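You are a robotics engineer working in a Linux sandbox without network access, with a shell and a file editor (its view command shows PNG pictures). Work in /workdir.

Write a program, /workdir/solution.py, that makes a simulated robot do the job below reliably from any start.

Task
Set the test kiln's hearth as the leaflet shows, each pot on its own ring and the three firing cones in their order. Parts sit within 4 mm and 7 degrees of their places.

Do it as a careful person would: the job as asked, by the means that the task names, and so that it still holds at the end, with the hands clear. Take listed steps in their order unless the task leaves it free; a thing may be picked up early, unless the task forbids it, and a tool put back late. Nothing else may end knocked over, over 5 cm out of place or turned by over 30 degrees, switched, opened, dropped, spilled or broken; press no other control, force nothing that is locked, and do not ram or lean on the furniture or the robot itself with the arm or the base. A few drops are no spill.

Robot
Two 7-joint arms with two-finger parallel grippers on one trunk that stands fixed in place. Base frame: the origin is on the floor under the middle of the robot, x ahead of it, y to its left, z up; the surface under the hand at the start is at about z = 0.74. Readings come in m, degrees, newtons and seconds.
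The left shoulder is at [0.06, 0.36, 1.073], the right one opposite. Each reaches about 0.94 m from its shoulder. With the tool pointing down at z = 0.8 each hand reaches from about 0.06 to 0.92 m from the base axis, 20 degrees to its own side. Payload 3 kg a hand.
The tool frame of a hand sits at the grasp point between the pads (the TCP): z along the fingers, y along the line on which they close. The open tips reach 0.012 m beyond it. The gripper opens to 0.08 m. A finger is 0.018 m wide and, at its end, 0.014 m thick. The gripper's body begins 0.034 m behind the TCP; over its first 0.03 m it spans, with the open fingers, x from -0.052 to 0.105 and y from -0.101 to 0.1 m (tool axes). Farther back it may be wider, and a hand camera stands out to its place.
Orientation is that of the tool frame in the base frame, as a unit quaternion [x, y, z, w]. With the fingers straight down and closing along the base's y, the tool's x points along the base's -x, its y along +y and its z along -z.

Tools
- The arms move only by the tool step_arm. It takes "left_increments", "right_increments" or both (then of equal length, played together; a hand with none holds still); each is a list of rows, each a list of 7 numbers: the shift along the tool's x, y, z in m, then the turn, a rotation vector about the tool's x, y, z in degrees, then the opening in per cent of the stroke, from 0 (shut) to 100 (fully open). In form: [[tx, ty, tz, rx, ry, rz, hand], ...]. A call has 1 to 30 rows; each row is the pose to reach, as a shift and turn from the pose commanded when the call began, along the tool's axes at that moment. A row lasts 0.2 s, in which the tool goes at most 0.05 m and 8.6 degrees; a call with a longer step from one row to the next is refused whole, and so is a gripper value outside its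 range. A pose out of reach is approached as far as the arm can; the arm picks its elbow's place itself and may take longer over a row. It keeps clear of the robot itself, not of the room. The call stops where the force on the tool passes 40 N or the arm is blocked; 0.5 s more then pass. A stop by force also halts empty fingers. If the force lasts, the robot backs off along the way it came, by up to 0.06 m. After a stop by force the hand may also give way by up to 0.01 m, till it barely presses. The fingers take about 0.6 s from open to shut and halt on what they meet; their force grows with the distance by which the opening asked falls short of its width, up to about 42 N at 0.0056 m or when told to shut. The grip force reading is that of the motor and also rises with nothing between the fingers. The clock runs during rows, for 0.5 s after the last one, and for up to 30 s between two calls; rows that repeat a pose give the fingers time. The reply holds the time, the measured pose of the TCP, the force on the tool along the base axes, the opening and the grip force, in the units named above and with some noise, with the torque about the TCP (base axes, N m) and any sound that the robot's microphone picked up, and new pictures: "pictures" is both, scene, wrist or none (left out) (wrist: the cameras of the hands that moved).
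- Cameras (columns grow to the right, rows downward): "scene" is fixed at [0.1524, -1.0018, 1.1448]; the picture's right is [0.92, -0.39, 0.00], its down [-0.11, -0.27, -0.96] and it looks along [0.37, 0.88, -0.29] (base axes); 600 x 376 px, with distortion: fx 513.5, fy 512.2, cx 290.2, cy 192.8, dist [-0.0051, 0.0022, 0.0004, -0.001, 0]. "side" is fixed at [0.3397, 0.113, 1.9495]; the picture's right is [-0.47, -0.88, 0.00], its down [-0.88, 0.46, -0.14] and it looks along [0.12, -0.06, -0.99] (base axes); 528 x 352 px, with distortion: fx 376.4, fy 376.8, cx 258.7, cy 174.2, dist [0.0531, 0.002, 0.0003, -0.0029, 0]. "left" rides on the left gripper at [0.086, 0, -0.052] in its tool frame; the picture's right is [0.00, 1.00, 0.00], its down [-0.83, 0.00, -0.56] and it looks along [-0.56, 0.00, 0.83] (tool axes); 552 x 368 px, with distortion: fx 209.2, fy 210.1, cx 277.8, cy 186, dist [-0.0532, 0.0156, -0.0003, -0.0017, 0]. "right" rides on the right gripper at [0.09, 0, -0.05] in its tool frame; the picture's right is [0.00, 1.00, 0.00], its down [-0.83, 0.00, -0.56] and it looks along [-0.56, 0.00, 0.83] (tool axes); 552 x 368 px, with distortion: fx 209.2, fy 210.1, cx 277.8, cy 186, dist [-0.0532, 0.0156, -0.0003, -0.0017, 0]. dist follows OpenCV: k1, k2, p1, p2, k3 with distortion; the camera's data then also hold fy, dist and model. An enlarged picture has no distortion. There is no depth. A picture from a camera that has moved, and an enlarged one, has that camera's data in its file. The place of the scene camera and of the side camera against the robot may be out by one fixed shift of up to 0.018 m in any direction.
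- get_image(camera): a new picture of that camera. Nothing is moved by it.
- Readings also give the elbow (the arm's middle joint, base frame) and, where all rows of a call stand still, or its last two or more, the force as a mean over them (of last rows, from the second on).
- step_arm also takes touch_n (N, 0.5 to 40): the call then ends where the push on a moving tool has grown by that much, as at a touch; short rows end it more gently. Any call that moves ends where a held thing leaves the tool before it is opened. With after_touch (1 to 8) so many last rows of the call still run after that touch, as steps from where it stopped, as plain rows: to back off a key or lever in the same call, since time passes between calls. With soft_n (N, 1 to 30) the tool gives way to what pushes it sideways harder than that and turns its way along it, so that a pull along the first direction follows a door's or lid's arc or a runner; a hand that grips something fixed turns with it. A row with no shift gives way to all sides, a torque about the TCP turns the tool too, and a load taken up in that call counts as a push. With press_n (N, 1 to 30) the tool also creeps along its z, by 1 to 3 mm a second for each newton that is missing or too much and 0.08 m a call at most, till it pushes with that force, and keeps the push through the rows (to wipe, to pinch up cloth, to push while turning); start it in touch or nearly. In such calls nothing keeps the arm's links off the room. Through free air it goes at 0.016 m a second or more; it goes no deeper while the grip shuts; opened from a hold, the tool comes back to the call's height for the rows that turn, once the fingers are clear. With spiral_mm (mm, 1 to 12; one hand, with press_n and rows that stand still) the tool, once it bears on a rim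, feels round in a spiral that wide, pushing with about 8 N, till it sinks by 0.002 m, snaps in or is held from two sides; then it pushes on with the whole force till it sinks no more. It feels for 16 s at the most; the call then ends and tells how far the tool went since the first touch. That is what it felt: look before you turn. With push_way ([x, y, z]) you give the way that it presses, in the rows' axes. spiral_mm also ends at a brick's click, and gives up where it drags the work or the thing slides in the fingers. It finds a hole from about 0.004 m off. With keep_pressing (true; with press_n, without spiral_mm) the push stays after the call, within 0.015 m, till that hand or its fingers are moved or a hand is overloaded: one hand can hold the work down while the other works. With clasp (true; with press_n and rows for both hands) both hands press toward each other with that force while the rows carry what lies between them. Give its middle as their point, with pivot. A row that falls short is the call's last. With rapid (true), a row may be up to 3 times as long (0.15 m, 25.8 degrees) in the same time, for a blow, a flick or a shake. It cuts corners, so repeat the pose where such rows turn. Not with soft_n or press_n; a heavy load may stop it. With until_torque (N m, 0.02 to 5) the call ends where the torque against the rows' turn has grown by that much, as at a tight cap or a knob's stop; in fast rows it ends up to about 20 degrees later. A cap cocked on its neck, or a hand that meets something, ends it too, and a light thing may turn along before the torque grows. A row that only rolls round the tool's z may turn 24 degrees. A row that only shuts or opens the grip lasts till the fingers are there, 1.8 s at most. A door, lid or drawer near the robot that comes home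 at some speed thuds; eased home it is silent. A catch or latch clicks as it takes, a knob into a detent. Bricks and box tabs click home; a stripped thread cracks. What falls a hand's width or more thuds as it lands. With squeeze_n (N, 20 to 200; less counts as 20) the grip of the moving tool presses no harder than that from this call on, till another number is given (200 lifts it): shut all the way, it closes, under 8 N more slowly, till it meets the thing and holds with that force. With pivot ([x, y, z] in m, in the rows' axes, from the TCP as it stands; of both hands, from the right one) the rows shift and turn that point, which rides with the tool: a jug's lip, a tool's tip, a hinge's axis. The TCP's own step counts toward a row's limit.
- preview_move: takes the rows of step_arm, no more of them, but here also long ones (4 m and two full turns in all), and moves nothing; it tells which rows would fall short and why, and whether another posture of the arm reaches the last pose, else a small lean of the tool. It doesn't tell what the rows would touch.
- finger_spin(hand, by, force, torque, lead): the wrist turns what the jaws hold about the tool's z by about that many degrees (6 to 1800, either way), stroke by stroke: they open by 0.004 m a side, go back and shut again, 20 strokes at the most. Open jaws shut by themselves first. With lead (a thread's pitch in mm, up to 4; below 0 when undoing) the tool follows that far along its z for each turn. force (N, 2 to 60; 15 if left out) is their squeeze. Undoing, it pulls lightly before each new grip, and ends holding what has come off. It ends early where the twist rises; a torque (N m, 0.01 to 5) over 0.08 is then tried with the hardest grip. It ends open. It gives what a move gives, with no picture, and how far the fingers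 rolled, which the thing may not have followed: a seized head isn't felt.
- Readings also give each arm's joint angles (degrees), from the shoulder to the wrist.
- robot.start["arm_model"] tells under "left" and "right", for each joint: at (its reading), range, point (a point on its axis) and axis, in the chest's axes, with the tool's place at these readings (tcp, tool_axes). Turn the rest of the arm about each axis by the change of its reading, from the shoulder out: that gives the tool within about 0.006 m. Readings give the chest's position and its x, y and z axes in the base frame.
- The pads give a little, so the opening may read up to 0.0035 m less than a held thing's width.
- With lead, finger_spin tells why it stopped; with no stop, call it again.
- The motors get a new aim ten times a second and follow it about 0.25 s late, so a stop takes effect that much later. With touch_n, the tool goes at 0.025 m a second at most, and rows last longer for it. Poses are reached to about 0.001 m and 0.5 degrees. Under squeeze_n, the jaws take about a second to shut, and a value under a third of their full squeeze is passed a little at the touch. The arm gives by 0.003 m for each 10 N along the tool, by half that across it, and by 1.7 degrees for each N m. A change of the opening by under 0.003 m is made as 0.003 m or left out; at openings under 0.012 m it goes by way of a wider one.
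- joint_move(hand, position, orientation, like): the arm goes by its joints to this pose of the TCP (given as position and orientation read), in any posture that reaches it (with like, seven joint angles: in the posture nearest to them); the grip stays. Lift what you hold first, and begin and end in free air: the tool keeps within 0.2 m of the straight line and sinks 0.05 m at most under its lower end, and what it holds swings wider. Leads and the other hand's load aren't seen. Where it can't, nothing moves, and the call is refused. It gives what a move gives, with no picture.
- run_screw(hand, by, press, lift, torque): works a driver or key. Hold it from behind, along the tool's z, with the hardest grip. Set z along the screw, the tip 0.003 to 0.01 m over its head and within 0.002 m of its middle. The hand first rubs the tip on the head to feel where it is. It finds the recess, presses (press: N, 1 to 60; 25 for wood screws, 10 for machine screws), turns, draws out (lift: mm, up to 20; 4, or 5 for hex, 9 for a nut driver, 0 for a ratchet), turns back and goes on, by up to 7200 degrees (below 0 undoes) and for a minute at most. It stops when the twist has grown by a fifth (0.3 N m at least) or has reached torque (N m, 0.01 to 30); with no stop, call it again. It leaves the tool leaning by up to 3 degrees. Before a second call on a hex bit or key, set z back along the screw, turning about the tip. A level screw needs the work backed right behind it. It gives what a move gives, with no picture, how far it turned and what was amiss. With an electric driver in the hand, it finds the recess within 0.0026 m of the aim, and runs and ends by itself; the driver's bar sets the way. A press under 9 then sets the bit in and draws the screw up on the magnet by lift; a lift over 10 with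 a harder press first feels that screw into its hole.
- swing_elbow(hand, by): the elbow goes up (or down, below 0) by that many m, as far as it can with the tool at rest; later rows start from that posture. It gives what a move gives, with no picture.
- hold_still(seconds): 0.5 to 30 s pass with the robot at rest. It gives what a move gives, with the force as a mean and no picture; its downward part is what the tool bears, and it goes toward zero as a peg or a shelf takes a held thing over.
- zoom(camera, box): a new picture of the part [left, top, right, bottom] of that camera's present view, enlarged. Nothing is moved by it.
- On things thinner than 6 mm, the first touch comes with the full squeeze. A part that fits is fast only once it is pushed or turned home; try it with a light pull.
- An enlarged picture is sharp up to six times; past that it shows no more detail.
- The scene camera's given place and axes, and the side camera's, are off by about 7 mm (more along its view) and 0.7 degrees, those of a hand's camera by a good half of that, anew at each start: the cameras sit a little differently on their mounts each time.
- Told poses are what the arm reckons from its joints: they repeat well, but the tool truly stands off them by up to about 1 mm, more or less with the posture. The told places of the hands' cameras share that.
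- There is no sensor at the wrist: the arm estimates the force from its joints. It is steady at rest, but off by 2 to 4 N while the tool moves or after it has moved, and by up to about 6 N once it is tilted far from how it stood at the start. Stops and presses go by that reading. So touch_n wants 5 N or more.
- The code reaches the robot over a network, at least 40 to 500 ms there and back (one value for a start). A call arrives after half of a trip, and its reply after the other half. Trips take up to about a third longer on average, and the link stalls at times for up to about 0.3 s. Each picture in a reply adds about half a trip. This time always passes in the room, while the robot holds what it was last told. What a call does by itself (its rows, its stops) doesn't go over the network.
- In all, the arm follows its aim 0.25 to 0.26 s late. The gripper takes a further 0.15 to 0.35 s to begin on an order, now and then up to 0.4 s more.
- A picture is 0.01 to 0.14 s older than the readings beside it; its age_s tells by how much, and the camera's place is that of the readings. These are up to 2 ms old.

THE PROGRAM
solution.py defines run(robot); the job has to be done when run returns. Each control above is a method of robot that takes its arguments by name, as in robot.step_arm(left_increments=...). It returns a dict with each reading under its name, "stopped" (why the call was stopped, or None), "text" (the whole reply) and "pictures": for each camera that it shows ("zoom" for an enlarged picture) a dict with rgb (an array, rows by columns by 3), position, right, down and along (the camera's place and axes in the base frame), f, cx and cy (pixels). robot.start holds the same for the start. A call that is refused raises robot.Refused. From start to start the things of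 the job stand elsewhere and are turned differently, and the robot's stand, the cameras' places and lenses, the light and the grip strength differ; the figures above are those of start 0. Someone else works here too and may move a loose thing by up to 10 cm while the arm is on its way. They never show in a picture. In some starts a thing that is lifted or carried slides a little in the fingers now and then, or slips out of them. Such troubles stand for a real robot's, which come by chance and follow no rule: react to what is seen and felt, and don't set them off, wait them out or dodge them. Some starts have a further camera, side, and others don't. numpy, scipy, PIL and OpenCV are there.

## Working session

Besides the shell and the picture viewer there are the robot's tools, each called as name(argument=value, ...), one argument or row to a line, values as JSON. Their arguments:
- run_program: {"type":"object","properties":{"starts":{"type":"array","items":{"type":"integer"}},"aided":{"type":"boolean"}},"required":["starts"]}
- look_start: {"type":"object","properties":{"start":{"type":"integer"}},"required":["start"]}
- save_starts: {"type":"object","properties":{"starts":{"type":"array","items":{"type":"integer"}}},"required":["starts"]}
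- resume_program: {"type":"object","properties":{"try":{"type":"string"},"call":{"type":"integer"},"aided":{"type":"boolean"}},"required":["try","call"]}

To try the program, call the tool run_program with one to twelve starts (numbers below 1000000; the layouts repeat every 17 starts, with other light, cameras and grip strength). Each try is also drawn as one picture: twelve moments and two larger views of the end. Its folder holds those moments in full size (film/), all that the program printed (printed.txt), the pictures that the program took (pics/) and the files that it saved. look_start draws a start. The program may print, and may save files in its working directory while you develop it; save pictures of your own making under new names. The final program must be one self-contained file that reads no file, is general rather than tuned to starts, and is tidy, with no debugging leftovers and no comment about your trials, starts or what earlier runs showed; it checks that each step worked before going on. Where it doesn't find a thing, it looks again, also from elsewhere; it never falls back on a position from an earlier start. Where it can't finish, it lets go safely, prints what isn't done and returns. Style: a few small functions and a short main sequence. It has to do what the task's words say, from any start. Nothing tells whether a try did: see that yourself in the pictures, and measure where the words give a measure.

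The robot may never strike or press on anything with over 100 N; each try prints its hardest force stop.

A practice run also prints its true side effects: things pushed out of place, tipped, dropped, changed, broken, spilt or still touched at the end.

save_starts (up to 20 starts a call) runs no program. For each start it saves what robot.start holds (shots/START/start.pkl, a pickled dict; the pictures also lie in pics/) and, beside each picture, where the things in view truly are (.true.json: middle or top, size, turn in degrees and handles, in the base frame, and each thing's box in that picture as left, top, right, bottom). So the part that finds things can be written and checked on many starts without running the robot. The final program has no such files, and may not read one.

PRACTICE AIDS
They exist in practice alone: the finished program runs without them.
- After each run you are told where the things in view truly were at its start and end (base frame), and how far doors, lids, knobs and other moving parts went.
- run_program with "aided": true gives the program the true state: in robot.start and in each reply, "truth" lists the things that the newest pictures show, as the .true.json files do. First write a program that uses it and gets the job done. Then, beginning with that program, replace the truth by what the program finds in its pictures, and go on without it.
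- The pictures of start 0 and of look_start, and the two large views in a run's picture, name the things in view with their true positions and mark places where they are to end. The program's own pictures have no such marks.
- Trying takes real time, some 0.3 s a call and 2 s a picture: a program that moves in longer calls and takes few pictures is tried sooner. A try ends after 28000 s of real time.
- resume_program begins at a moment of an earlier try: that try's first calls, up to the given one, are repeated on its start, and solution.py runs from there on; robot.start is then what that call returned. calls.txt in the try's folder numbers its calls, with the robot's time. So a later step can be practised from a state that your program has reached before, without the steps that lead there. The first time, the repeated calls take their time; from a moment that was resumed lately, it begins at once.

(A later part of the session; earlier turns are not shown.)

run_program(
  starts=[400,401,402,403,404,405,406,407,408,409,410,411],
)

```text
start 400: the program ran to its end; ended at 942 s after 567 calls; force stops 0; side effects: none; picture: runs/039_start400/film.png
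truly, at the start (base frame, m): tall kiln prop middle [0.762, 0.086, 0.793], turned -127.0 degrees; tall kiln prop middle [0.497, 0.144, 0.793], turned -128.0 degrees; tall kiln prop middle [0.467, 0.215, 0.793], turned 175.0 degrees; green bud bottle middle [0.668, -0.428, 0.778], turned -104.0 degrees; black bud bottle middle [0.527, -0.41, 0.778], turned -116.0 degrees; blue bud bottle middle [0.432, -0.389, 0.778], turned 40.0 degrees; three-ring kiln shelf middle [0.712, 0.271, 0.779], turned -72.0 degrees; short kiln prop middle [0.511, 0.304, 0.779], turned 169.0 degrees; short kiln prop middle [0.516, 0.032, 0.779], turned 7.0 degrees; short kiln prop middle [0.421, 0.348, 0.779], turned -51.0 degrees; white sake cup middle [0.508, -0.531, 0.763], turned 167.0 degrees; red sake cup middle [0.516, -0.186, 0.763], turned 24.0 degrees; yellow sake cup middle [0.512, -0.3, 0.763], turned 30.0 degrees; top kiln shelf middle [0.673, -0.258, 0.779], turned -93.0 degrees; brown salt jar middle [0.762, -0.454, 0.759], turned -71.0 degrees; salt jar lid middle [0.839, -0.097, 0.753], turned 116.0 degrees
truly, at the end (base frame, m): tall kiln prop middle [0.696, -0.079, 0.833], turned -142.0 degrees; tall kiln prop middle [0.575, -0.001, 0.833], turned 160.0 degrees; green bud bottle middle [0.592, 0.065, 0.818], turned -90.0 degrees; black bud bottle middle [0.682, 0.0, 0.818], turned -89.0 degrees; blue bud bottle middle [0.59, -0.064, 0.818], turned -90.0 degrees; three-ring kiln shelf middle [0.636, 0.001, 0.872], turned -90.0 degrees; short kiln prop middle [0.695, 0.077, 0.915], turned 154.0 degrees; short kiln prop middle [0.695, -0.079, 0.915], turned 54.0 degrees; short kiln prop middle [0.575, -0.001, 0.915], turned -81.0 degrees; white sake cup middle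 [0.592, 0.065, 0.899], turned -177.0 degrees; red sake cup middle [0.68, -0.001, 0.899], turned -22.0 degrees; yellow sake cup middle [0.59, -0.063, 0.899], turned 120.0 degrees; top kiln shelf middle [0.636, 0.0, 0.94], turned -90.0 degrees; brown salt jar middle [0.612, 0.051, 0.963], turned -26.0 degrees; salt jar lid middle [0.612, 0.05, 0.988], turned 42.0 degrees; cone plaque middle [0.634, -0.04, 0.953], turned 90.0 degrees
the lid is not where it was
the short prop slipped from the fingers

start 401: the program ran to its end; ended at 887 s after 527 calls; force stops 0; side effects: none; picture: runs/039_start401/film.png
truly, at the start (base frame, m): tall kiln prop middle [0.458, -0.003, 0.793], turned -165.0 degrees; tall kiln prop middle [0.425, 0.344, 0.793], turned 141.0 degrees; tall kiln prop middle [0.518, 0.379, 0.793], turned 79.0 degrees; green bud bottle middle [0.487, -0.244, 0.778], turned -109.0 degrees; black bud bottle middle [0.407, -0.309, 0.778], turned -172.0 degrees; blue bud bottle middle [0.499, -0.178, 0.778], turned -3.0 degrees; three-ring kiln shelf middle [0.664, 0.278, 0.779], turned -100.0 degrees; short kiln prop middle [0.402, 0.169, 0.779], turned -56.0 degrees; short kiln prop middle [0.392, 0.44, 0.779], turned -13.0 degrees; short kiln prop middle [0.603, 0.445, 0.779], turned 98.0 degrees; white sake cup middle [0.456, -0.371, 0.763], turned 176.0 degrees; red sake cup middle [0.403, -0.132, 0.763], turned -79.0 degrees; yellow sake cup middle [0.46, -0.471, 0.763], turned -147.0 degrees; top kiln shelf middle [0.629, -0.17, 0.779], turned -87.0 degrees; brown salt jar middle [0.534, -0.335, 0.759], turned -173.0 degrees; salt jar lid middle [0.636, -0.435, 0.753], turned 80.0 degrees
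truly, at the end (base frame, m): tall kiln prop middle [0.645, -0.028, 0.833], turned 180.0 degrees; tall kiln prop middle [0.645, 0.128, 0.833], turned 111.0 degrees; tall kiln prop middle [0.526, 0.05, 0.833], turned 49.0 degrees; green bud bottle middle [0.542, 0.114, 0.818], turned -180.0 degrees; black bud bottle middle [0.632, 0.05, 0.818], turned -179.0 degrees; blue bud bottle middle [0.541, -0.014, 0.818], turned 90.0 degrees; three-ring kiln shelf middle [0.586, 0.05, 0.872], turned -90.0 degrees; short kiln prop middle [0.644, -0.028, 0.915], turned -56.0 degrees; short kiln prop middle [0.646, 0.128, 0.915], turned -44.0 degrees; short kiln prop middle [0.525, 0.05, 0.915], turned 52.0 degrees; white sake cup middle [0.542, 0.115, 0.899], turned 176.0 degrees; red sake cup middle [0.631, 0.049, 0.899], turned -109.0 degrees; yellow sake cup middle [0.541, -0.014, 0.899], turned -27.0 degrees; top kiln shelf middle [0.586, 0.05, 0.94], turned -90.0 degrees; brown salt jar middle [0.563, 0.1, 0.963], turned -128.0 degrees; salt jar lid middle [0.564, 0.1, 0.988], turned 140.0 degrees

start 402: the program ran to its end; ended at 1028 s after 588 calls; force stops 0; side effects: none; picture: runs/039_start402/film.png
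truly, at the start (base frame, m): tall kiln prop middle [0.601, 0.0, 0.793], turned -125.0 degrees; tall kiln prop middle [0.531, 0.046, 0.793], turned 16.0 degrees; tall kiln prop middle [0.62, 0.4, 0.793], turned 70.0 degrees; green bud bottle middle [0.882, -0.464, 0.778], turned -96.0 degrees; black bud bottle middle [0.791, -0.544, 0.778], turned 25.0 degrees; blue bud bottle middle [0.89, -0.154, 0.778], turned 71.0 degrees; three-ring kiln shelf middle [0.781, 0.242, 0.779], turned -82.0 degrees; short kiln prop middle [0.578, 0.215, 0.779], turned -76.0 degrees; short kiln prop middle [0.538, 0.137, 0.779], turned -159.0 degrees; short kiln prop middle [0.569, 0.266, 0.779], turned 95.0 degrees; white sake cup middle [0.694, -0.601, 0.763], turned -13.0 degrees; red sake cup middle [0.558, -0.252, 0.763], turned 20.0 degrees; yellow sake cup middle [0.556, -0.355, 0.763], turned -123.0 degrees; top kiln shelf middle [0.704, -0.287, 0.779], turned -99.0 degrees; brown salt jar middle [0.857, -0.324, 0.759], turned 55.0 degrees; salt jar lid middle [0.64, -0.458, 0.753], turned 173.0 degrees
truly, at the end (base frame, m): tall kiln prop middle [0.796, -0.128, 0.834], turned -171.0 degrees; tall kiln prop middle [0.796, 0.027, 0.833], turned 16.0 degrees; tall kiln prop middle [0.676, -0.05, 0.833], turned 41.0 degrees; green bud bottle middle [0.692, 0.013, 0.818], turned -91.0 degrees; black bud bottle middle [0.781, -0.051, 0.818], turned 90.0 degrees; blue bud bottle middle [0.691, -0.114, 0.818], turned 91.0 degrees; three-ring kiln shelf middle [0.735, -0.05, 0.872], turned -90.0 degrees; short kiln prop middle [0.795, 0.027, 0.915], turned 179.0 degrees; short kiln prop middle [0.795, -0.128, 0.915], turned 171.0 degrees; short kiln prop middle [0.676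, -0.051, 0.915], turned 79.0 degrees; white sake cup middle [0.691, 0.014, 0.899], turned 5.0 degrees; red sake cup middle [0.782, -0.05, 0.899], turned 31.0 degrees; yellow sake cup middle [0.691, -0.114, 0.899], turned -18.0 degrees; top kiln shelf middle [0.735, -0.05, 0.94], turned -90.0 degrees; brown salt jar middle [0.714, 0.0, 0.963], turned 85.0 degrees; salt jar lid middle [0.714, -0.001, 0.988], turned -114.0 degrees
the tall prop slipped from the fingers
the white cup is not where it was

start 403: the program ran to its end; ended at 896 s after 523 calls; force stops 0; side effects: none; picture: runs/039_start403/film.png
truly, at the start (base frame, m): tall kiln prop middle [0.461, 0.078, 0.793], turned -109.0 degrees; tall kiln prop middle [0.563, 0.213, 0.793], turned 91.0 degrees; tall kiln prop middle [0.57, 0.316, 0.793], turned 74.0 degrees; green bud bottle middle [0.871, -0.068, 0.778], turned -101.0 degrees; black bud bottle middle [0.796, -0.441, 0.778], turned -118.0 degrees; blue bud bottle middle [0.577, -0.186, 0.778], turned -74.0 degrees; three-ring kiln shelf middle [0.795, 0.221, 0.779], turned -90.0 degrees; short kiln prop middle [0.55, 0.428, 0.779], turned 180.0 degrees; short kiln prop middle [0.504, 0.333, 0.779], turned 70.0 degrees; short kiln prop middle [0.491, 0.273, 0.779], turned 20.0 degrees; white sake cup middle [0.584, -0.376, 0.763], turned 88.0 degrees; red sake cup middle [0.499, -0.234, 0.763], turned 72.0 degrees; yellow sake cup middle [0.578, -0.265, 0.763], turned -90.0 degrees; top kiln shelf middle [0.709, -0.253, 0.779], turned -89.0 degrees; brown salt jar middle [0.683, -0.472, 0.759], turned 7.0 degrees; salt jar lid middle [0.505, -0.365, 0.753], turned 152.0 degrees
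truly, at the end (base frame, m): tall kiln prop middle [0.745, -0.078, 0.833], turned -139.0 degrees; tall kiln prop middle [0.745, 0.078, 0.833], turned 91.0 degrees; tall kiln prop middle [0.625, 0.0, 0.833], turned 44.0 degrees; green bud bottle middle [0.641, 0.064, 0.818], turned 179.0 degrees; black bud bottle middle [0.731, 0.0, 0.818], turned -90.0 degrees; blue bud bottle middle [0.641, -0.063, 0.818], turned 180.0 degrees; three-ring kiln shelf middle [0.684, 0.0, 0.872], turned -90.0 degrees; short kiln prop middle [0.625, 0.0, 0.915], turned 135.0 degrees; short kiln prop middle [0.745, 0.078, 0.915], turned 70.0 degrees; short kiln prop middle [0.745, -0.078, 0.915], turned -10.0 degrees; white sake cup middle [0.642, 0.064, 0.899], turned 88.0 degrees; red sake cup middle [0.731, 0.0, 0.899], turned 102.0 degrees; yellow sake cup middle [0.642, -0.064, 0.899], turned -60.0 degrees; top kiln shelf middle [0.685, 0.0, 0.94], turned -90.0 degrees; brown salt jar middle [0.663, 0.051, 0.963], turned 52.0 degrees; salt jar lid middle [0.663, 0.05, 0.988], turned -178.0 degrees

start 404: the program ran to its end; ended at 688 s after 363 calls; force stops 0; side effects: none; picture: runs/039_start404/film.png
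truly, at the start (base frame, m): tall kiln prop middle [0.559, 0.064, 0.793], turned 30.0 degrees; tall kiln prop middle [0.478, 0.357, 0.793], turned 124.0 degrees; tall kiln prop middle [0.635, 0.177, 0.793], turned -89.0 degrees; green bud bottle middle [0.548, -0.403, 0.778], turned -41.0 degrees; black bud bottle middle [0.49, -0.278, 0.778], turned -115.0 degrees; blue bud bottle middle [0.868, -0.279, 0.778], turned -86.0 degrees; three-ring kiln shelf middle [0.776, 0.143, 0.779], turned -81.0 degrees; short kiln prop middle [0.499, 0.255, 0.779], turned -39.0 degrees; short kiln prop middle [0.64, 0.277, 0.779], turned -89.0 degrees; short kiln prop middle [0.518, 0.19, 0.779], turned -42.0 degrees; white sake cup middle [0.573, -0.29, 0.763], turned -166.0 degrees; red sake cup middle [0.473, -0.405, 0.763], turned 70.0 degrees; yellow sake cup middle [0.607, -0.568, 0.763], turned 164.0 degrees; top kiln shelf middle [0.707, -0.364, 0.779], turned -90.0 degrees; brown salt jar middle [0.719, -0.552, 0.759], turned 124.0 degrees; salt jar lid middle [0.497, -0.518, 0.753], turned -93.0 degrees
truly, at the end (base frame, m): 
the yellow cup slipped from the fingers
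Stopped because no way was found to take the yellow cup to its place. Not set: yellow cup, top shelf, cone holder, jar, lid, pink cone, yellow cone, green cone

start 405: the program ran to its end; ended at 999 s after 525 calls; force stops 0; side effects: none; picture: runs/039_start405/film.png
truly, at the start (base frame, m): tall kiln prop middle [0.719, 0.086, 0.793], turned -40.0 degrees; tall kiln prop middle [0.488, 0.393, 0.793], turned -41.0 degrees; tall kiln prop middle [0.6, 0.343, 0.793], turned -19.0 degrees; green bud bottle middle [0.616, -0.397, 0.778], turned 63.0 degrees; black bud bottle middle [0.559, -0.572, 0.778], turned 57.0 degrees; blue bud bottle middle [0.601, -0.259, 0.778], turned 79.0 degrees; three-ring kiln shelf middle [0.735, 0.227, 0.779], turned -83.0 degrees; short kiln prop middle [0.536, 0.298, 0.779], turned 143.0 degrees; short kiln prop middle [0.572, 0.163, 0.779], turned 54.0 degrees; short kiln prop middle [0.483, 0.006, 0.779], turned 21.0 degrees; white sake cup middle [0.668, -0.578, 0.763], turned 77.0 degrees; red sake cup middle [0.5, -0.235, 0.763], turned -168.0 degrees; yellow sake cup middle [0.535, -0.442, 0.763], turned -133.0 degrees; top kiln shelf middle [0.742, -0.323, 0.779], turned -89.0 degrees; brown salt jar middle [0.647, -0.485, 0.759], turned 134.0 degrees; salt jar lid middle [0.796, -0.506, 0.753], turned -157.0 degrees
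truly, at the end (base frame, m): tall kiln prop middle [0.745, -0.128, 0.834], turned -10.0 degrees; tall kiln prop middle [0.624, -0.051, 0.833], turned -71.0 degrees; tall kiln prop middle [0.745, 0.028, 0.834], turned -49.0 degrees; green bud bottle middle [0.642, 0.014, 0.818], turned 90.0 degrees; black bud bottle middle [0.731, -0.05, 0.818], turned 91.0 degrees; blue bud bottle middle [0.641, -0.114, 0.818], turned 0.0 degrees; three-ring kiln shelf middle [0.685, -0.051, 0.872], turned -90.0 degrees; short kiln prop middle [0.625, -0.05, 0.915], turned 113.0 degrees; short kiln prop middle [0.745, 0.029, 0.915], turned 38.0 degrees; short kiln prop middle [0.745, -0.129, 0.915], turned -10.0 degrees; white sake cup middle [0.642, 0.014, 0.899], turned 92.0 degrees; red sake cup middle [0.731, -0.05, 0.899], turned -168.0 degrees; yellow sake cup middle [0.641, -0.114, 0.899], turned -13.0 degrees; top kiln shelf middle [0.685, -0.05, 0.94], turned -90.0 degrees; brown salt jar middle [0.664, 0.0, 0.963], turned 179.0 degrees; salt jar lid middle [0.663, -0.001, 0.988], turned 38.0 degrees

start 406: the program ran to its end; ended at 552 s after 347 calls; force stops 0; side effects: none; picture: runs/039_start406/film.png
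truly, at the start (base frame, m): tall kiln prop middle [0.783, 0.11, 0.793], turned -9.0 degrees; tall kiln prop middle [0.804, 0.209, 0.793], turned 130.0 degrees; tall kiln prop middle [0.588, 0.418, 0.793], turned 172.0 degrees; green bud bottle middle [0.435, -0.201, 0.778], turned -164.0 degrees; black bud bottle middle [0.522, -0.414, 0.778], turned -64.0 degrees; blue bud bottle middle [0.521, -0.226, 0.778], turned -109.0 degrees; three-ring kiln shelf middle [0.669, 0.283, 0.779], turned -90.0 degrees; short kiln prop middle [0.498, 0.19, 0.779], turned -1.0 degrees; short kiln prop middle [0.437, 0.203, 0.779], turned 51.0 degrees; short kiln prop middle [0.473, 0.281, 0.779], turned -158.0 degrees; white sake cup middle [0.439, -0.47, 0.763], turned 2.0 degrees; red sake cup middle [0.426, -0.272, 0.763], turned -162.0 degrees; yellow sake cup middle [0.522, -0.157, 0.763], turned -175.0 degrees; top kiln shelf middle [0.712, -0.305, 0.779], turned -90.0 degrees; brown salt jar middle [0.675, -0.543, 0.759], turned 87.0 degrees; salt jar lid middle [0.513, -0.328, 0.753], turned -27.0 degrees
truly, at the end (base frame, m): tall kiln prop middle [0.695, -0.078, 0.833], turned -99.0 degrees; tall kiln prop middle [0.696, 0.078, 0.833], turned 100.0 degrees; tall kiln prop middle [0.575, -0.001, 0.833], turned 142.0 degrees; green bud bottle middle [0.591, 0.063, 0.818], turned 180.0 degrees; black bud bottle middle [0.682, 0.0, 0.818], turned 0.0 degrees; blue bud bottle middle [0.591, -0.063, 0.818], turned 180.0 degrees; three-ring kiln shelf middle [0.635, 0.0, 0.872], turned -90.0 degrees; short kiln prop middle [0.695, -0.078, 0.916], turned -31.0 degrees; short kiln prop middle [0.695, 0.078, 0.915], turned 50.0 degrees; short kiln prop middle [0.575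, 0.0, 0.915], turned -173.0 degrees; white sake cup middle [0.393, -0.387, 0.763], turned 56.0 degrees; red sake cup middle [0.681, 0.001, 0.899], turned -72.0 degrees; yellow sake cup middle [0.522, -0.157, 0.763], turned -175.0 degrees; top kiln shelf middle [0.712, -0.305, 0.779], turned -90.0 degrees; brown salt jar middle [0.675, -0.543, 0.759], turned 87.0 degrees; salt jar lid middle [0.543, -0.32, 0.753], turned -138.0 degrees
the white cup slipped from the fingers
the lid is not where it was
Stopped because no way was found to take the white cup to its place. Not set: white cup, yellow cup, top shelf, cone holder, jar, lid, pink cone, yellow cone, green cone

start 407: the program ran to its end; ended at 890 s after 511 calls; force stops 0; side effects: none; picture: runs/039_start407/film.png
truly, at the start (base frame, m): tall kiln prop middle [0.494, 0.154, 0.793], turned 114.0 degrees; tall kiln prop middle [0.446, 0.22, 0.793], turned -104.0 degrees; tall kiln prop middle [0.505, 0.235, 0.793], turned 59.0 degrees; green bud bottle middle [0.561, -0.246, 0.778], turned -100.0 degrees; black bud bottle middle [0.693, -0.481, 0.778], turned 74.0 degrees; blue bud bottle middle [0.797, -0.081, 0.778], turned 143.0 degrees; three-ring kiln shelf middle [0.693, 0.196, 0.779], turned -71.0 degrees; short kiln prop middle [0.511, 0.291, 0.779], turned 151.0 degrees; short kiln prop middle [0.513, 0.096, 0.779], turned 120.0 degrees; short kiln prop middle [0.531, 0.366, 0.779], turned -9.0 degrees; white sake cup middle [0.467, -0.368, 0.763], turned -114.0 degrees; red sake cup middle [0.485, -0.266, 0.763], turned 125.0 degrees; yellow sake cup middle [0.446, -0.458, 0.763], turned 110.0 degrees; top kiln shelf middle [0.693, -0.312, 0.779], turned -92.0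 degrees; brown salt jar middle [0.693, -0.598, 0.759], turned 167.0 degrees; salt jar lid middle [0.611, -0.521, 0.753], turned 131.0 degrees
truly, at the end (base frame, m): tall kiln prop middle [0.695, -0.128, 0.833], turned 84.0 degrees; tall kiln prop middle [0.695, 0.028, 0.833], turned -43.0 degrees; tall kiln prop middle [0.574, -0.05, 0.833], turned 29.0 degrees; green bud bottle middle [0.592, 0.014, 0.818], turned -90.0 degrees; black bud bottle middle [0.681, -0.05, 0.818], turned 91.0 degrees; blue bud bottle middle [0.591, -0.114, 0.818], turned -90.0 degrees; three-ring kiln shelf middle [0.636, -0.05, 0.872], turned -90.0 degrees; short kiln prop middle [0.695, 0.028, 0.915], turned 136.0 degrees; short kiln prop middle [0.695, -0.128, 0.915], turned 90.0 degrees; short kiln prop middle [0.575, -0.05, 0.915], turned -55.0 degrees; white sake cup middle [0.592, 0.015, 0.899], turned -114.0 degrees; red sake cup middle [0.681, -0.05, 0.899], turned 139.0 degrees; yellow sake cup middle [0.591, -0.112, 0.899], turned -145.0 degrees; top kiln shelf middle [0.636, -0.05, 0.94], turned -90.0 degrees; brown salt jar middle [0.612, 0.001, 0.963], turned -148.0 degrees; salt jar lid middle [0.613, 0.001, 0.988], turned 176.0 degrees

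start 408: the program ran to its end; ended at 1028 s after 524 calls; force stops 0; side effects: none; picture: runs/039_start408/film.png
truly, at the start (base frame, m): tall kiln prop middle [0.464, 0.43, 0.793], turned 45.0 degrees; tall kiln prop middle [0.464, 0.054, 0.793], turned -160.0 degrees; tall kiln prop middle [0.713, 0.093, 0.793], turned -66.0 degrees; green bud bottle middle [0.749, -0.073, 0.778], turned 137.0 degrees; black bud bottle middle [0.384, -0.342, 0.778], turned 93.0 degrees; blue bud bottle middle [0.475, -0.197, 0.778], turned 37.0 degrees; three-ring kiln shelf middle [0.577, 0.236, 0.779], turned -87.0 degrees; short kiln prop middle [0.799, 0.042, 0.779], turned -106.0 degrees; short kiln prop middle [0.441, 0.294, 0.779], turned 46.0 degrees; short kiln prop middle [0.41, 0.216, 0.779], turned -105.0 degrees; white sake cup middle [0.565, -0.507, 0.763], turned 172.0 degrees; red sake cup middle [0.457, -0.3, 0.763], turned 154.0 degrees; yellow sake cup middle [0.383, -0.22, 0.763], turned 3.0 degrees; top kiln shelf middle [0.62, -0.265, 0.779], turned -90.0 degrees; brown salt jar middle [0.484, -0.407, 0.759], turned 88.0 degrees; salt jar lid middle [0.651, -0.493, 0.753], turned 178.0 degrees
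truly, at the end (base frame, m): tall kiln prop middle [0.525, 0.001, 0.833], turned -15.0 degrees; tall kiln prop middle [0.645, -0.077, 0.834], turned -176.0 degrees; tall kiln prop middle [0.646, 0.079, 0.833], turned -81.0 degrees; green bud bottle middle [0.54, 0.064, 0.818], turned 0.0 degrees; black bud bottle middle [0.632, 0.0, 0.818], turned 91.0 degrees; blue bud bottle middle [0.541, -0.063, 0.818], turned 90.0 degrees; three-ring kiln shelf middle [0.585, 0.0, 0.872], turned -90.0 degrees; short kiln prop middle [0.646, -0.077, 0.915], turned -15.0 degrees; short kiln prop middle [0.526, 0.0, 0.915], turned 16.0 degrees; short kiln prop middle [0.645, 0.078, 0.915], turned -120.0 degrees; white sake cup middle [0.542, 0.064, 0.899], turned -173.0 degrees; red sake cup middle [0.632, 0.001, 0.899], turned -85.0 degrees; yellow sake cup middle [0.542, -0.065, 0.899], turned 63.0 degrees; top kiln shelf middle [0.585, 0.0, 0.94], turned -90.0 degrees; brown salt jar middle [0.563, 0.05, 0.963], turned 133.0 degrees; salt jar lid middle [0.563, 0.05, 0.988], turned -122.0 degrees
the red cup is not where it was

start 409: the program ran to its end; ended at 957 s after 562 calls; force stops 0; side effects: none; picture: runs/039_start409/film.png
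truly, at the start (base frame, m): tall kiln prop middle [0.457, 0.108, 0.793], turned -40.0 degrees; tall kiln prop middle [0.38, 0.465, 0.793], turned 152.0 degrees; tall kiln prop middle [0.54, 0.239, 0.793], turned -58.0 degrees; green bud bottle middle [0.5, -0.213, 0.778], turned -69.0 degrees; black bud bottle middle [0.373, -0.152, 0.778], turned 109.0 degrees; blue bud bottle middle [0.75, -0.006, 0.778], turned 158.0 degrees; three-ring kiln shelf middle [0.672, 0.347, 0.779], turned -84.0 degrees; short kiln prop middle [0.455, 0.285, 0.779], turned 7.0 degrees; short kiln prop middle [0.568, 0.185, 0.779], turned -26.0 degrees; short kiln prop middle [0.4, 0.19, 0.779], turned -18.0 degrees; white sake cup middle [0.387, -0.327, 0.763], turned 47.0 degrees; red sake cup middle [0.447, -0.429, 0.763], turned -137.0 degrees; yellow sake cup middle [0.472, -0.133, 0.763], turned 68.0 degrees; top kiln shelf middle [0.632, -0.236, 0.779], turned -91.0 degrees; brown salt jar middle [0.619, -0.436, 0.759], turned -10.0 degrees; salt jar lid middle [0.688, -0.339, 0.753], turned 59.0 degrees
truly, at the end (base frame, m): tall kiln prop middle [0.645, -0.028, 0.834], turned -55.0 degrees; tall kiln prop middle [0.525, 0.05, 0.833], turned 107.0 degrees; tall kiln prop middle [0.646, 0.128, 0.833], turned -58.0 degrees; green bud bottle middle [0.542, 0.115, 0.818], turned -90.0 degrees; black bud bottle middle [0.631, 0.05, 0.818], turned 179.0 degrees; blue bud bottle middle [0.541, -0.015, 0.818], turned -91.0 degrees; three-ring kiln shelf middle [0.585, 0.05, 0.872], turned -90.0 degrees; short kiln prop middle [0.525, 0.05, 0.915], turned -8.0 degrees; short kiln prop middle [0.645, -0.029, 0.915], turned -11.0 degrees; short kiln prop middle [0.645, 0.128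, 0.915], turned -3.0 degrees; white sake cup middle [0.541, 0.114, 0.899], turned 47.0 degrees; red sake cup middle [0.632, 0.05, 0.899], turned -17.0 degrees; yellow sake cup middle [0.54, -0.014, 0.899], turned 129.0 degrees; top kiln shelf middle [0.585, 0.05, 0.94], turned -90.0 degrees; brown salt jar middle [0.564, 0.1, 0.963], turned 44.0 degrees; salt jar lid middle [0.564, 0.1, 0.988], turned 134.0 degrees
the jar is not where it was

start 410: the program ran to its end; ended at 1032 s after 594 calls; force stops 0; side effects: none; picture: runs/039_start410/film.png
truly, at the start (base frame, m): tall kiln prop middle [0.506, 0.323, 0.793], turned 1.0 degrees; tall kiln prop middle [0.758, 0.048, 0.793], turned -113.0 degrees; tall kiln prop middle [0.434, 0.315, 0.793], turned -46.0 degrees; green bud bottle middle [0.652, -0.525, 0.778], turned 154.0 degrees; black bud bottle middle [0.724, -0.524, 0.778], turned -176.0 degrees; blue bud bottle middle [0.837, -0.149, 0.778], turned 104.0 degrees; three-ring kiln shelf middle [0.711, 0.218, 0.779], turned -67.0 degrees; short kiln prop middle [0.536, 0.136, 0.779], turned 156.0 degrees; short kiln prop middle [0.506, 0.012, 0.779], turned 13.0 degrees; short kiln prop middle [0.608, 0.388, 0.779], turned 107.0 degrees; white sake cup middle [0.527, -0.374, 0.763], turned 35.0 degrees; red sake cup middle [0.518, -0.216, 0.763], turned -85.0 degrees; yellow sake cup middle [0.537, -0.293, 0.763], turned 24.0 degrees; top kiln shelf middle [0.67, -0.315, 0.779], turned -90.0 degrees; brown salt jar middle [0.561, -0.509, 0.759], turned 102.0 degrees; salt jar lid middle [0.739, -0.44, 0.753], turned 137.0 degrees
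truly, at the end (base frame, m): tall kiln prop middle [0.576, -0.049, 0.833], turned -44.0 degrees; tall kiln prop middle [0.695, -0.128, 0.833], turned -127.0 degrees; tall kiln prop middle [0.696, 0.028, 0.833], turned -91.0 degrees; green bud bottle middle [0.591, 0.014, 0.818], turned 180.0 degrees; black bud bottle middle [0.681, -0.05, 0.818], turned -179.0 degrees; blue bud bottle middle [0.591, -0.113, 0.818], turned -180.0 degrees; three-ring kiln shelf middle [0.635, -0.05, 0.872], turned -90.0 degrees; short kiln prop middle [0.696, 0.028, 0.915], turned 156.0 degrees; short kiln prop middle [0.695, -0.127, 0.915], turned 43.0 degrees; short kiln prop middle [0.577, -0.049, 0.915], turned 2.0 degrees; white sake cup middle [0.592, 0.014, 0.899], turned 43.0 degrees; red sake cup middle [0.682, -0.05, 0.899], turned -115.0 degrees; yellow sake cup middle [0.591, -0.114, 0.899], turned 54.0 degrees; top kiln shelf middle [0.669, -0.305, 0.779], turned -89.0 degrees; brown salt jar middle [0.561, -0.509, 0.759], turned 102.0 degrees; salt jar lid middle [0.583, -0.59, 0.753], turned 96.0 degrees
the black bottle slipped from the fingers
the black bottle slipped from the fingers
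the right arm fell short
Stopped because the top shelf was not seen in the hand. Not set: top shelf, cone holder, jar, lid, pink cone, yellow cone, green cone

start 411: the program ran to its end; ended at 843 s after 504 calls; force stops 0; side effects: none; picture: runs/039_start411/film.png
truly, at the start (base frame, m): tall kiln prop middle [0.514, 0.369, 0.793], turned 109.0 degrees; tall kiln prop middle [0.7, 0.269, 0.793], turned 132.0 degrees; tall kiln prop middle [0.633, 0.45, 0.793], turned -113.0 degrees; green bud bottle middle [0.595, -0.255, 0.778], turned -3.0 degrees; black bud bottle middle [0.77, -0.329, 0.778], turned 103.0 degrees; blue bud bottle middle [0.619, -0.096, 0.778], turned -74.0 degrees; three-ring kiln shelf middle [0.843, 0.318, 0.779], turned -96.0 degrees; short kiln prop middle [0.573, 0.383, 0.779], turned -172.0 degrees; short kiln prop middle [0.576, 0.445, 0.779], turned 29.0 degrees; short kiln prop middle [0.63, 0.53, 0.779], turned 11.0 degrees; white sake cup middle [0.52, -0.237, 0.763], turned 115.0 degrees; red sake cup middle [0.526, -0.122, 0.763], turned -88.0 degrees; yellow sake cup middle [0.598, -0.182, 0.763], turned 178.0 degrees; top kiln shelf middle [0.77, -0.164, 0.779], turned -90.0 degrees; brown salt jar middle [0.667, -0.325, 0.759], turned 103.0 degrees; salt jar lid middle [0.733, -0.443, 0.753], turned 64.0 degrees
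truly, at the end (base frame, m): tall kiln prop middle [0.795, 0.177, 0.833], turned 93.0 degrees; tall kiln prop middle [0.796, 0.021, 0.833], turned 102.0 degrees; tall kiln prop middle [0.674, 0.099, 0.833], turned -157.0 degrees; green bud bottle middle [0.69, 0.164, 0.818], turned 0.0 degrees; black bud bottle middle [0.781, 0.101, 0.818], turned 180.0 degrees; blue bud bottle middle [0.691, 0.036, 0.818], turned 0.0 degrees; three-ring kiln shelf middle [0.735, 0.1, 0.872], turned -90.0 degrees; short kiln prop middle [0.796, 0.021, 0.915], turned 83.0 degrees; short kiln prop middle [0.795, 0.178, 0.915], turned -30.0 degrees; short kiln prop middle [0.675, 0.1, 0.915], turned -34.0 degrees; white sake cup middle [0.691, 0.164, 0.899], turned 70.0 degrees; red sake cup middle [0.781, 0.099, 0.899], turned -58.0 degrees; yellow sake cup middle [0.69, 0.037, 0.899], turned -107.0 degrees; top kiln shelf middle [0.735, 0.099, 0.94], turned -90.0 degrees; brown salt jar middle [0.714, 0.151, 0.963], turned 133.0 degrees; salt jar lid middle [0.714, 0.151, 0.988], turned 139.0 degrees
```

```bash
cd /workdir; cat dev/show.py; for s in 404 406 410; do echo == $s; ls runs/039_start$s | head -20; ls runs/039_start$s/pics | tail -12; tail -25 runs/039_start$s/calls.txt | cut -c1-150; done
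```

```text
from load import *
a=sys.argv[1:]; kw={}
while a[0].startswith('-'):
    k=a.pop(0)
    if k=='-c': kw['cols']=int(a.pop(0))
    if k=='-s': kw['scale']=float(a.pop(0))
    if k=='-b': kw['which']='before'
    if k=='-n': kw['over']=False
showcalls(loadrun('runs/'+a[0]),set(map(int,a[1:])),**kw)
== 404
calls.txt
film
film.png
pics
printed.txt
solution.py
384_right.json
384_right.png
386_right.json
386_right.png
392_right.json
392_right.png
394_zoom.json
394_zoom.png
401_zoom.json
401_zoom.png
407_zoom.json
407_zoom.png
339 641.2 s step_arm
340 642.2 s step_arm
341 642.6 s get_image
342 645.8 s step_arm
343 646.1 s get_image
344 654.9 s step_arm
345 656.4 s joint_move
346 659.0 s preview_move
347 662.1 s step_arm
348 662.4 s get_image
349 664.5 s step_arm
350 664.9 s zoom
351 666.6 s step_arm
352 668.8 s step_arm
353 671.2 s step_arm
354 671.5 s preview_move
355 672.8 s step_arm
356 674.7 s step_arm
357 675.0 s zoom
358 678.0 s step_arm
359 680.1 s step_arm
360 682.0 s step_arm
361 684.2 s step_arm
362 684.5 s zoom
363 688.0 s step_arm
== 406
calls.txt
film
film.png
pics
printed.txt
solution.py
362_right.json
362_right.png
364_right.json
364_right.png
370_right.json
370_right.png
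373_zoom.json
373_zoom.png
380_zoom.json
380_zoom.png
385_zoom.json
385_zoom.png
323 509.0 s get_image
324 511.8 s step_arm
325 511.8 s get_image
326 520.9 s step_arm
327 522.1 s joint_move
328 522.3 s preview_move
329 527.6 s step_arm
330 528.4 s step_arm
331 528.4 s get_image
332 530.3 s step_arm
333 530.4 s zoom
334 531.7 s step_arm
335 533.2 s step_arm
336 534.8 s step_arm
337 534.9 s preview_move
338 535.8 s step_arm
339 540.0 s step_arm
340 540.0 s zoom
341 542.5 s step_arm
342 544.0 s step_arm
343 545.4 s step_arm
344 547.0 s step_arm
345 547.0 s zoom
346 549.5 s step_arm
347 551.6 s joint_move
== 410
calls.txt
film
film.png
pics
printed.txt
solution.py
607_zoom.json
607_zoom.png
608_zoom.json
608_zoom.png
611_right.json
611_right.png
612_zoom.json
612_zoom.png
629_zoom.json
629_zoom.png
631_zoom.json
631_zoom.png
570 994.6 s step_arm
571 995.8 s step_arm
572 997.5 s step_arm
573 997.6 s preview_move
574 1000.1 s step_arm
575 1002.8 s step_arm
576 1004.2 s step_arm
577 1007.3 s step_arm
578 1007.4 s zoom
579 1009.1 s step_arm
580 1009.2 s zoom
581 1009.4 s preview_move
582 1010.7 s step_arm
583 1013.5 s step_arm
584 1016.2 s step_arm
585 1017.8 s step_arm
586 1018.7 s step_arm
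587 1020.0 s step_arm
588 1021.4 s step_arm
589 1022.8 s step_arm
590 1023.9 s step_arm
591 1025.9 s step_arm
592 1028.4 s step_arm
593 1029.4 s joint_move
594 1032.4 s step_arm
```

View /workdir/runs/039_start404/film.png

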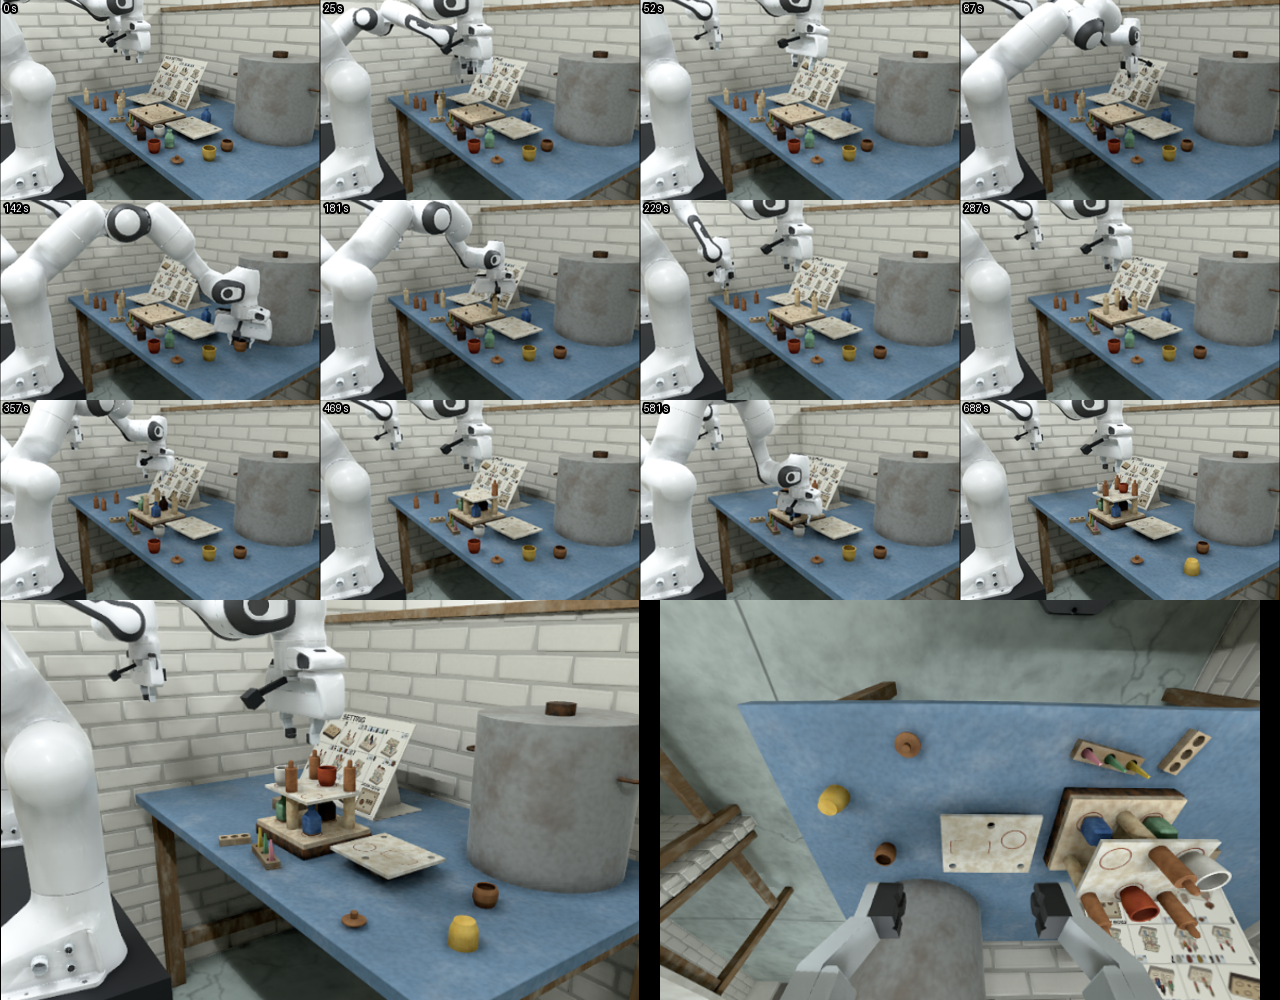

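```bash
cd /workdir; cat > dev/last.py <<'E'
# montage of the last n pictures of a run (clean builds)
import sys,glob,cv2,numpy as np,os
d='/workdir/runs/'+sys.argv[1]; n=int(sys.argv[2]); skip=int(sys.argv[3]) if len(sys.argv)>3 else 0
fs=sorted(glob.glob(d+'/pics/*.png'))
fs=fs[len(fs)-n-skip:len(fs)-skip]
ims=[]
for f in fs:
    im=cv2.resize(cv2.imread(f)[::-1,::-1].copy(),(450,300),interpolation=cv2.INTER_AREA); cv2.putText(im,os.path.basename(f),(4,16),0,0.55,(0,255,255),1); ims.append(im)
while len(ims)%3: ims.append(np.zeros_like(ims[0]))
cv2.imwrite('/tmp/m.png',np.vstack([np.hstack(ims[i:i+3]) for i in range(0,len(ims),3)]))
E
python3 dev/last.py 039_start404 12; sed -n 312,363p runs/039_start404/calls.txt | tr '\n' ';'
```

```text
312 594.6 s step_arm;313 596.5 s step_arm;314 596.8 s zoom;315 598.9 s step_arm;316 600.4 s step_arm;317 602.2 s step_arm;318 604.3 s step_arm;319 604.6 s zoom;320 606.4 s step_arm;321 609.4 s step_arm;322 610.8 s joint_move;323 611.2 s preview_move;324 613.6 s step_arm;325 614.0 s get_image;326 616.1 s step_arm;327 616.4 s zoom;328 618.4 s step_arm;329 620.4 s step_arm;330 622.8 s step_arm;331 623.1 s preview_move;332 624.9 s step_arm;333 626.3 s step_arm;334 628.8 s step_arm;335 631.0 s step_arm;336 631.4 s get_image;337 635.0 s step_arm;338 635.3 s get_image;339 641.2 s step_arm;340 642.2 s step_arm;341 642.6 s get_image;342 645.8 s step_arm;343 646.1 s get_image;344 654.9 s step_arm;345 656.4 s joint_move;346 659.0 s preview_move;347 662.1 s step_arm;348 662.4 s get_image;349 664.5 s step_arm;350 664.9 s zoom;351 666.6 s step_arm;352 668.8 s step_arm;353 671.2 s step_arm;354 671.5 s preview_move;355 672.8 s step_arm;356 674.7 s step_arm;357 675.0 s zoom;358 678.0 s step_arm;359 680.1 s step_arm;360 682.0 s step_arm;361 684.2 s step_arm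;362 684.5 s zoom;363 688.0 s step_arm;
```

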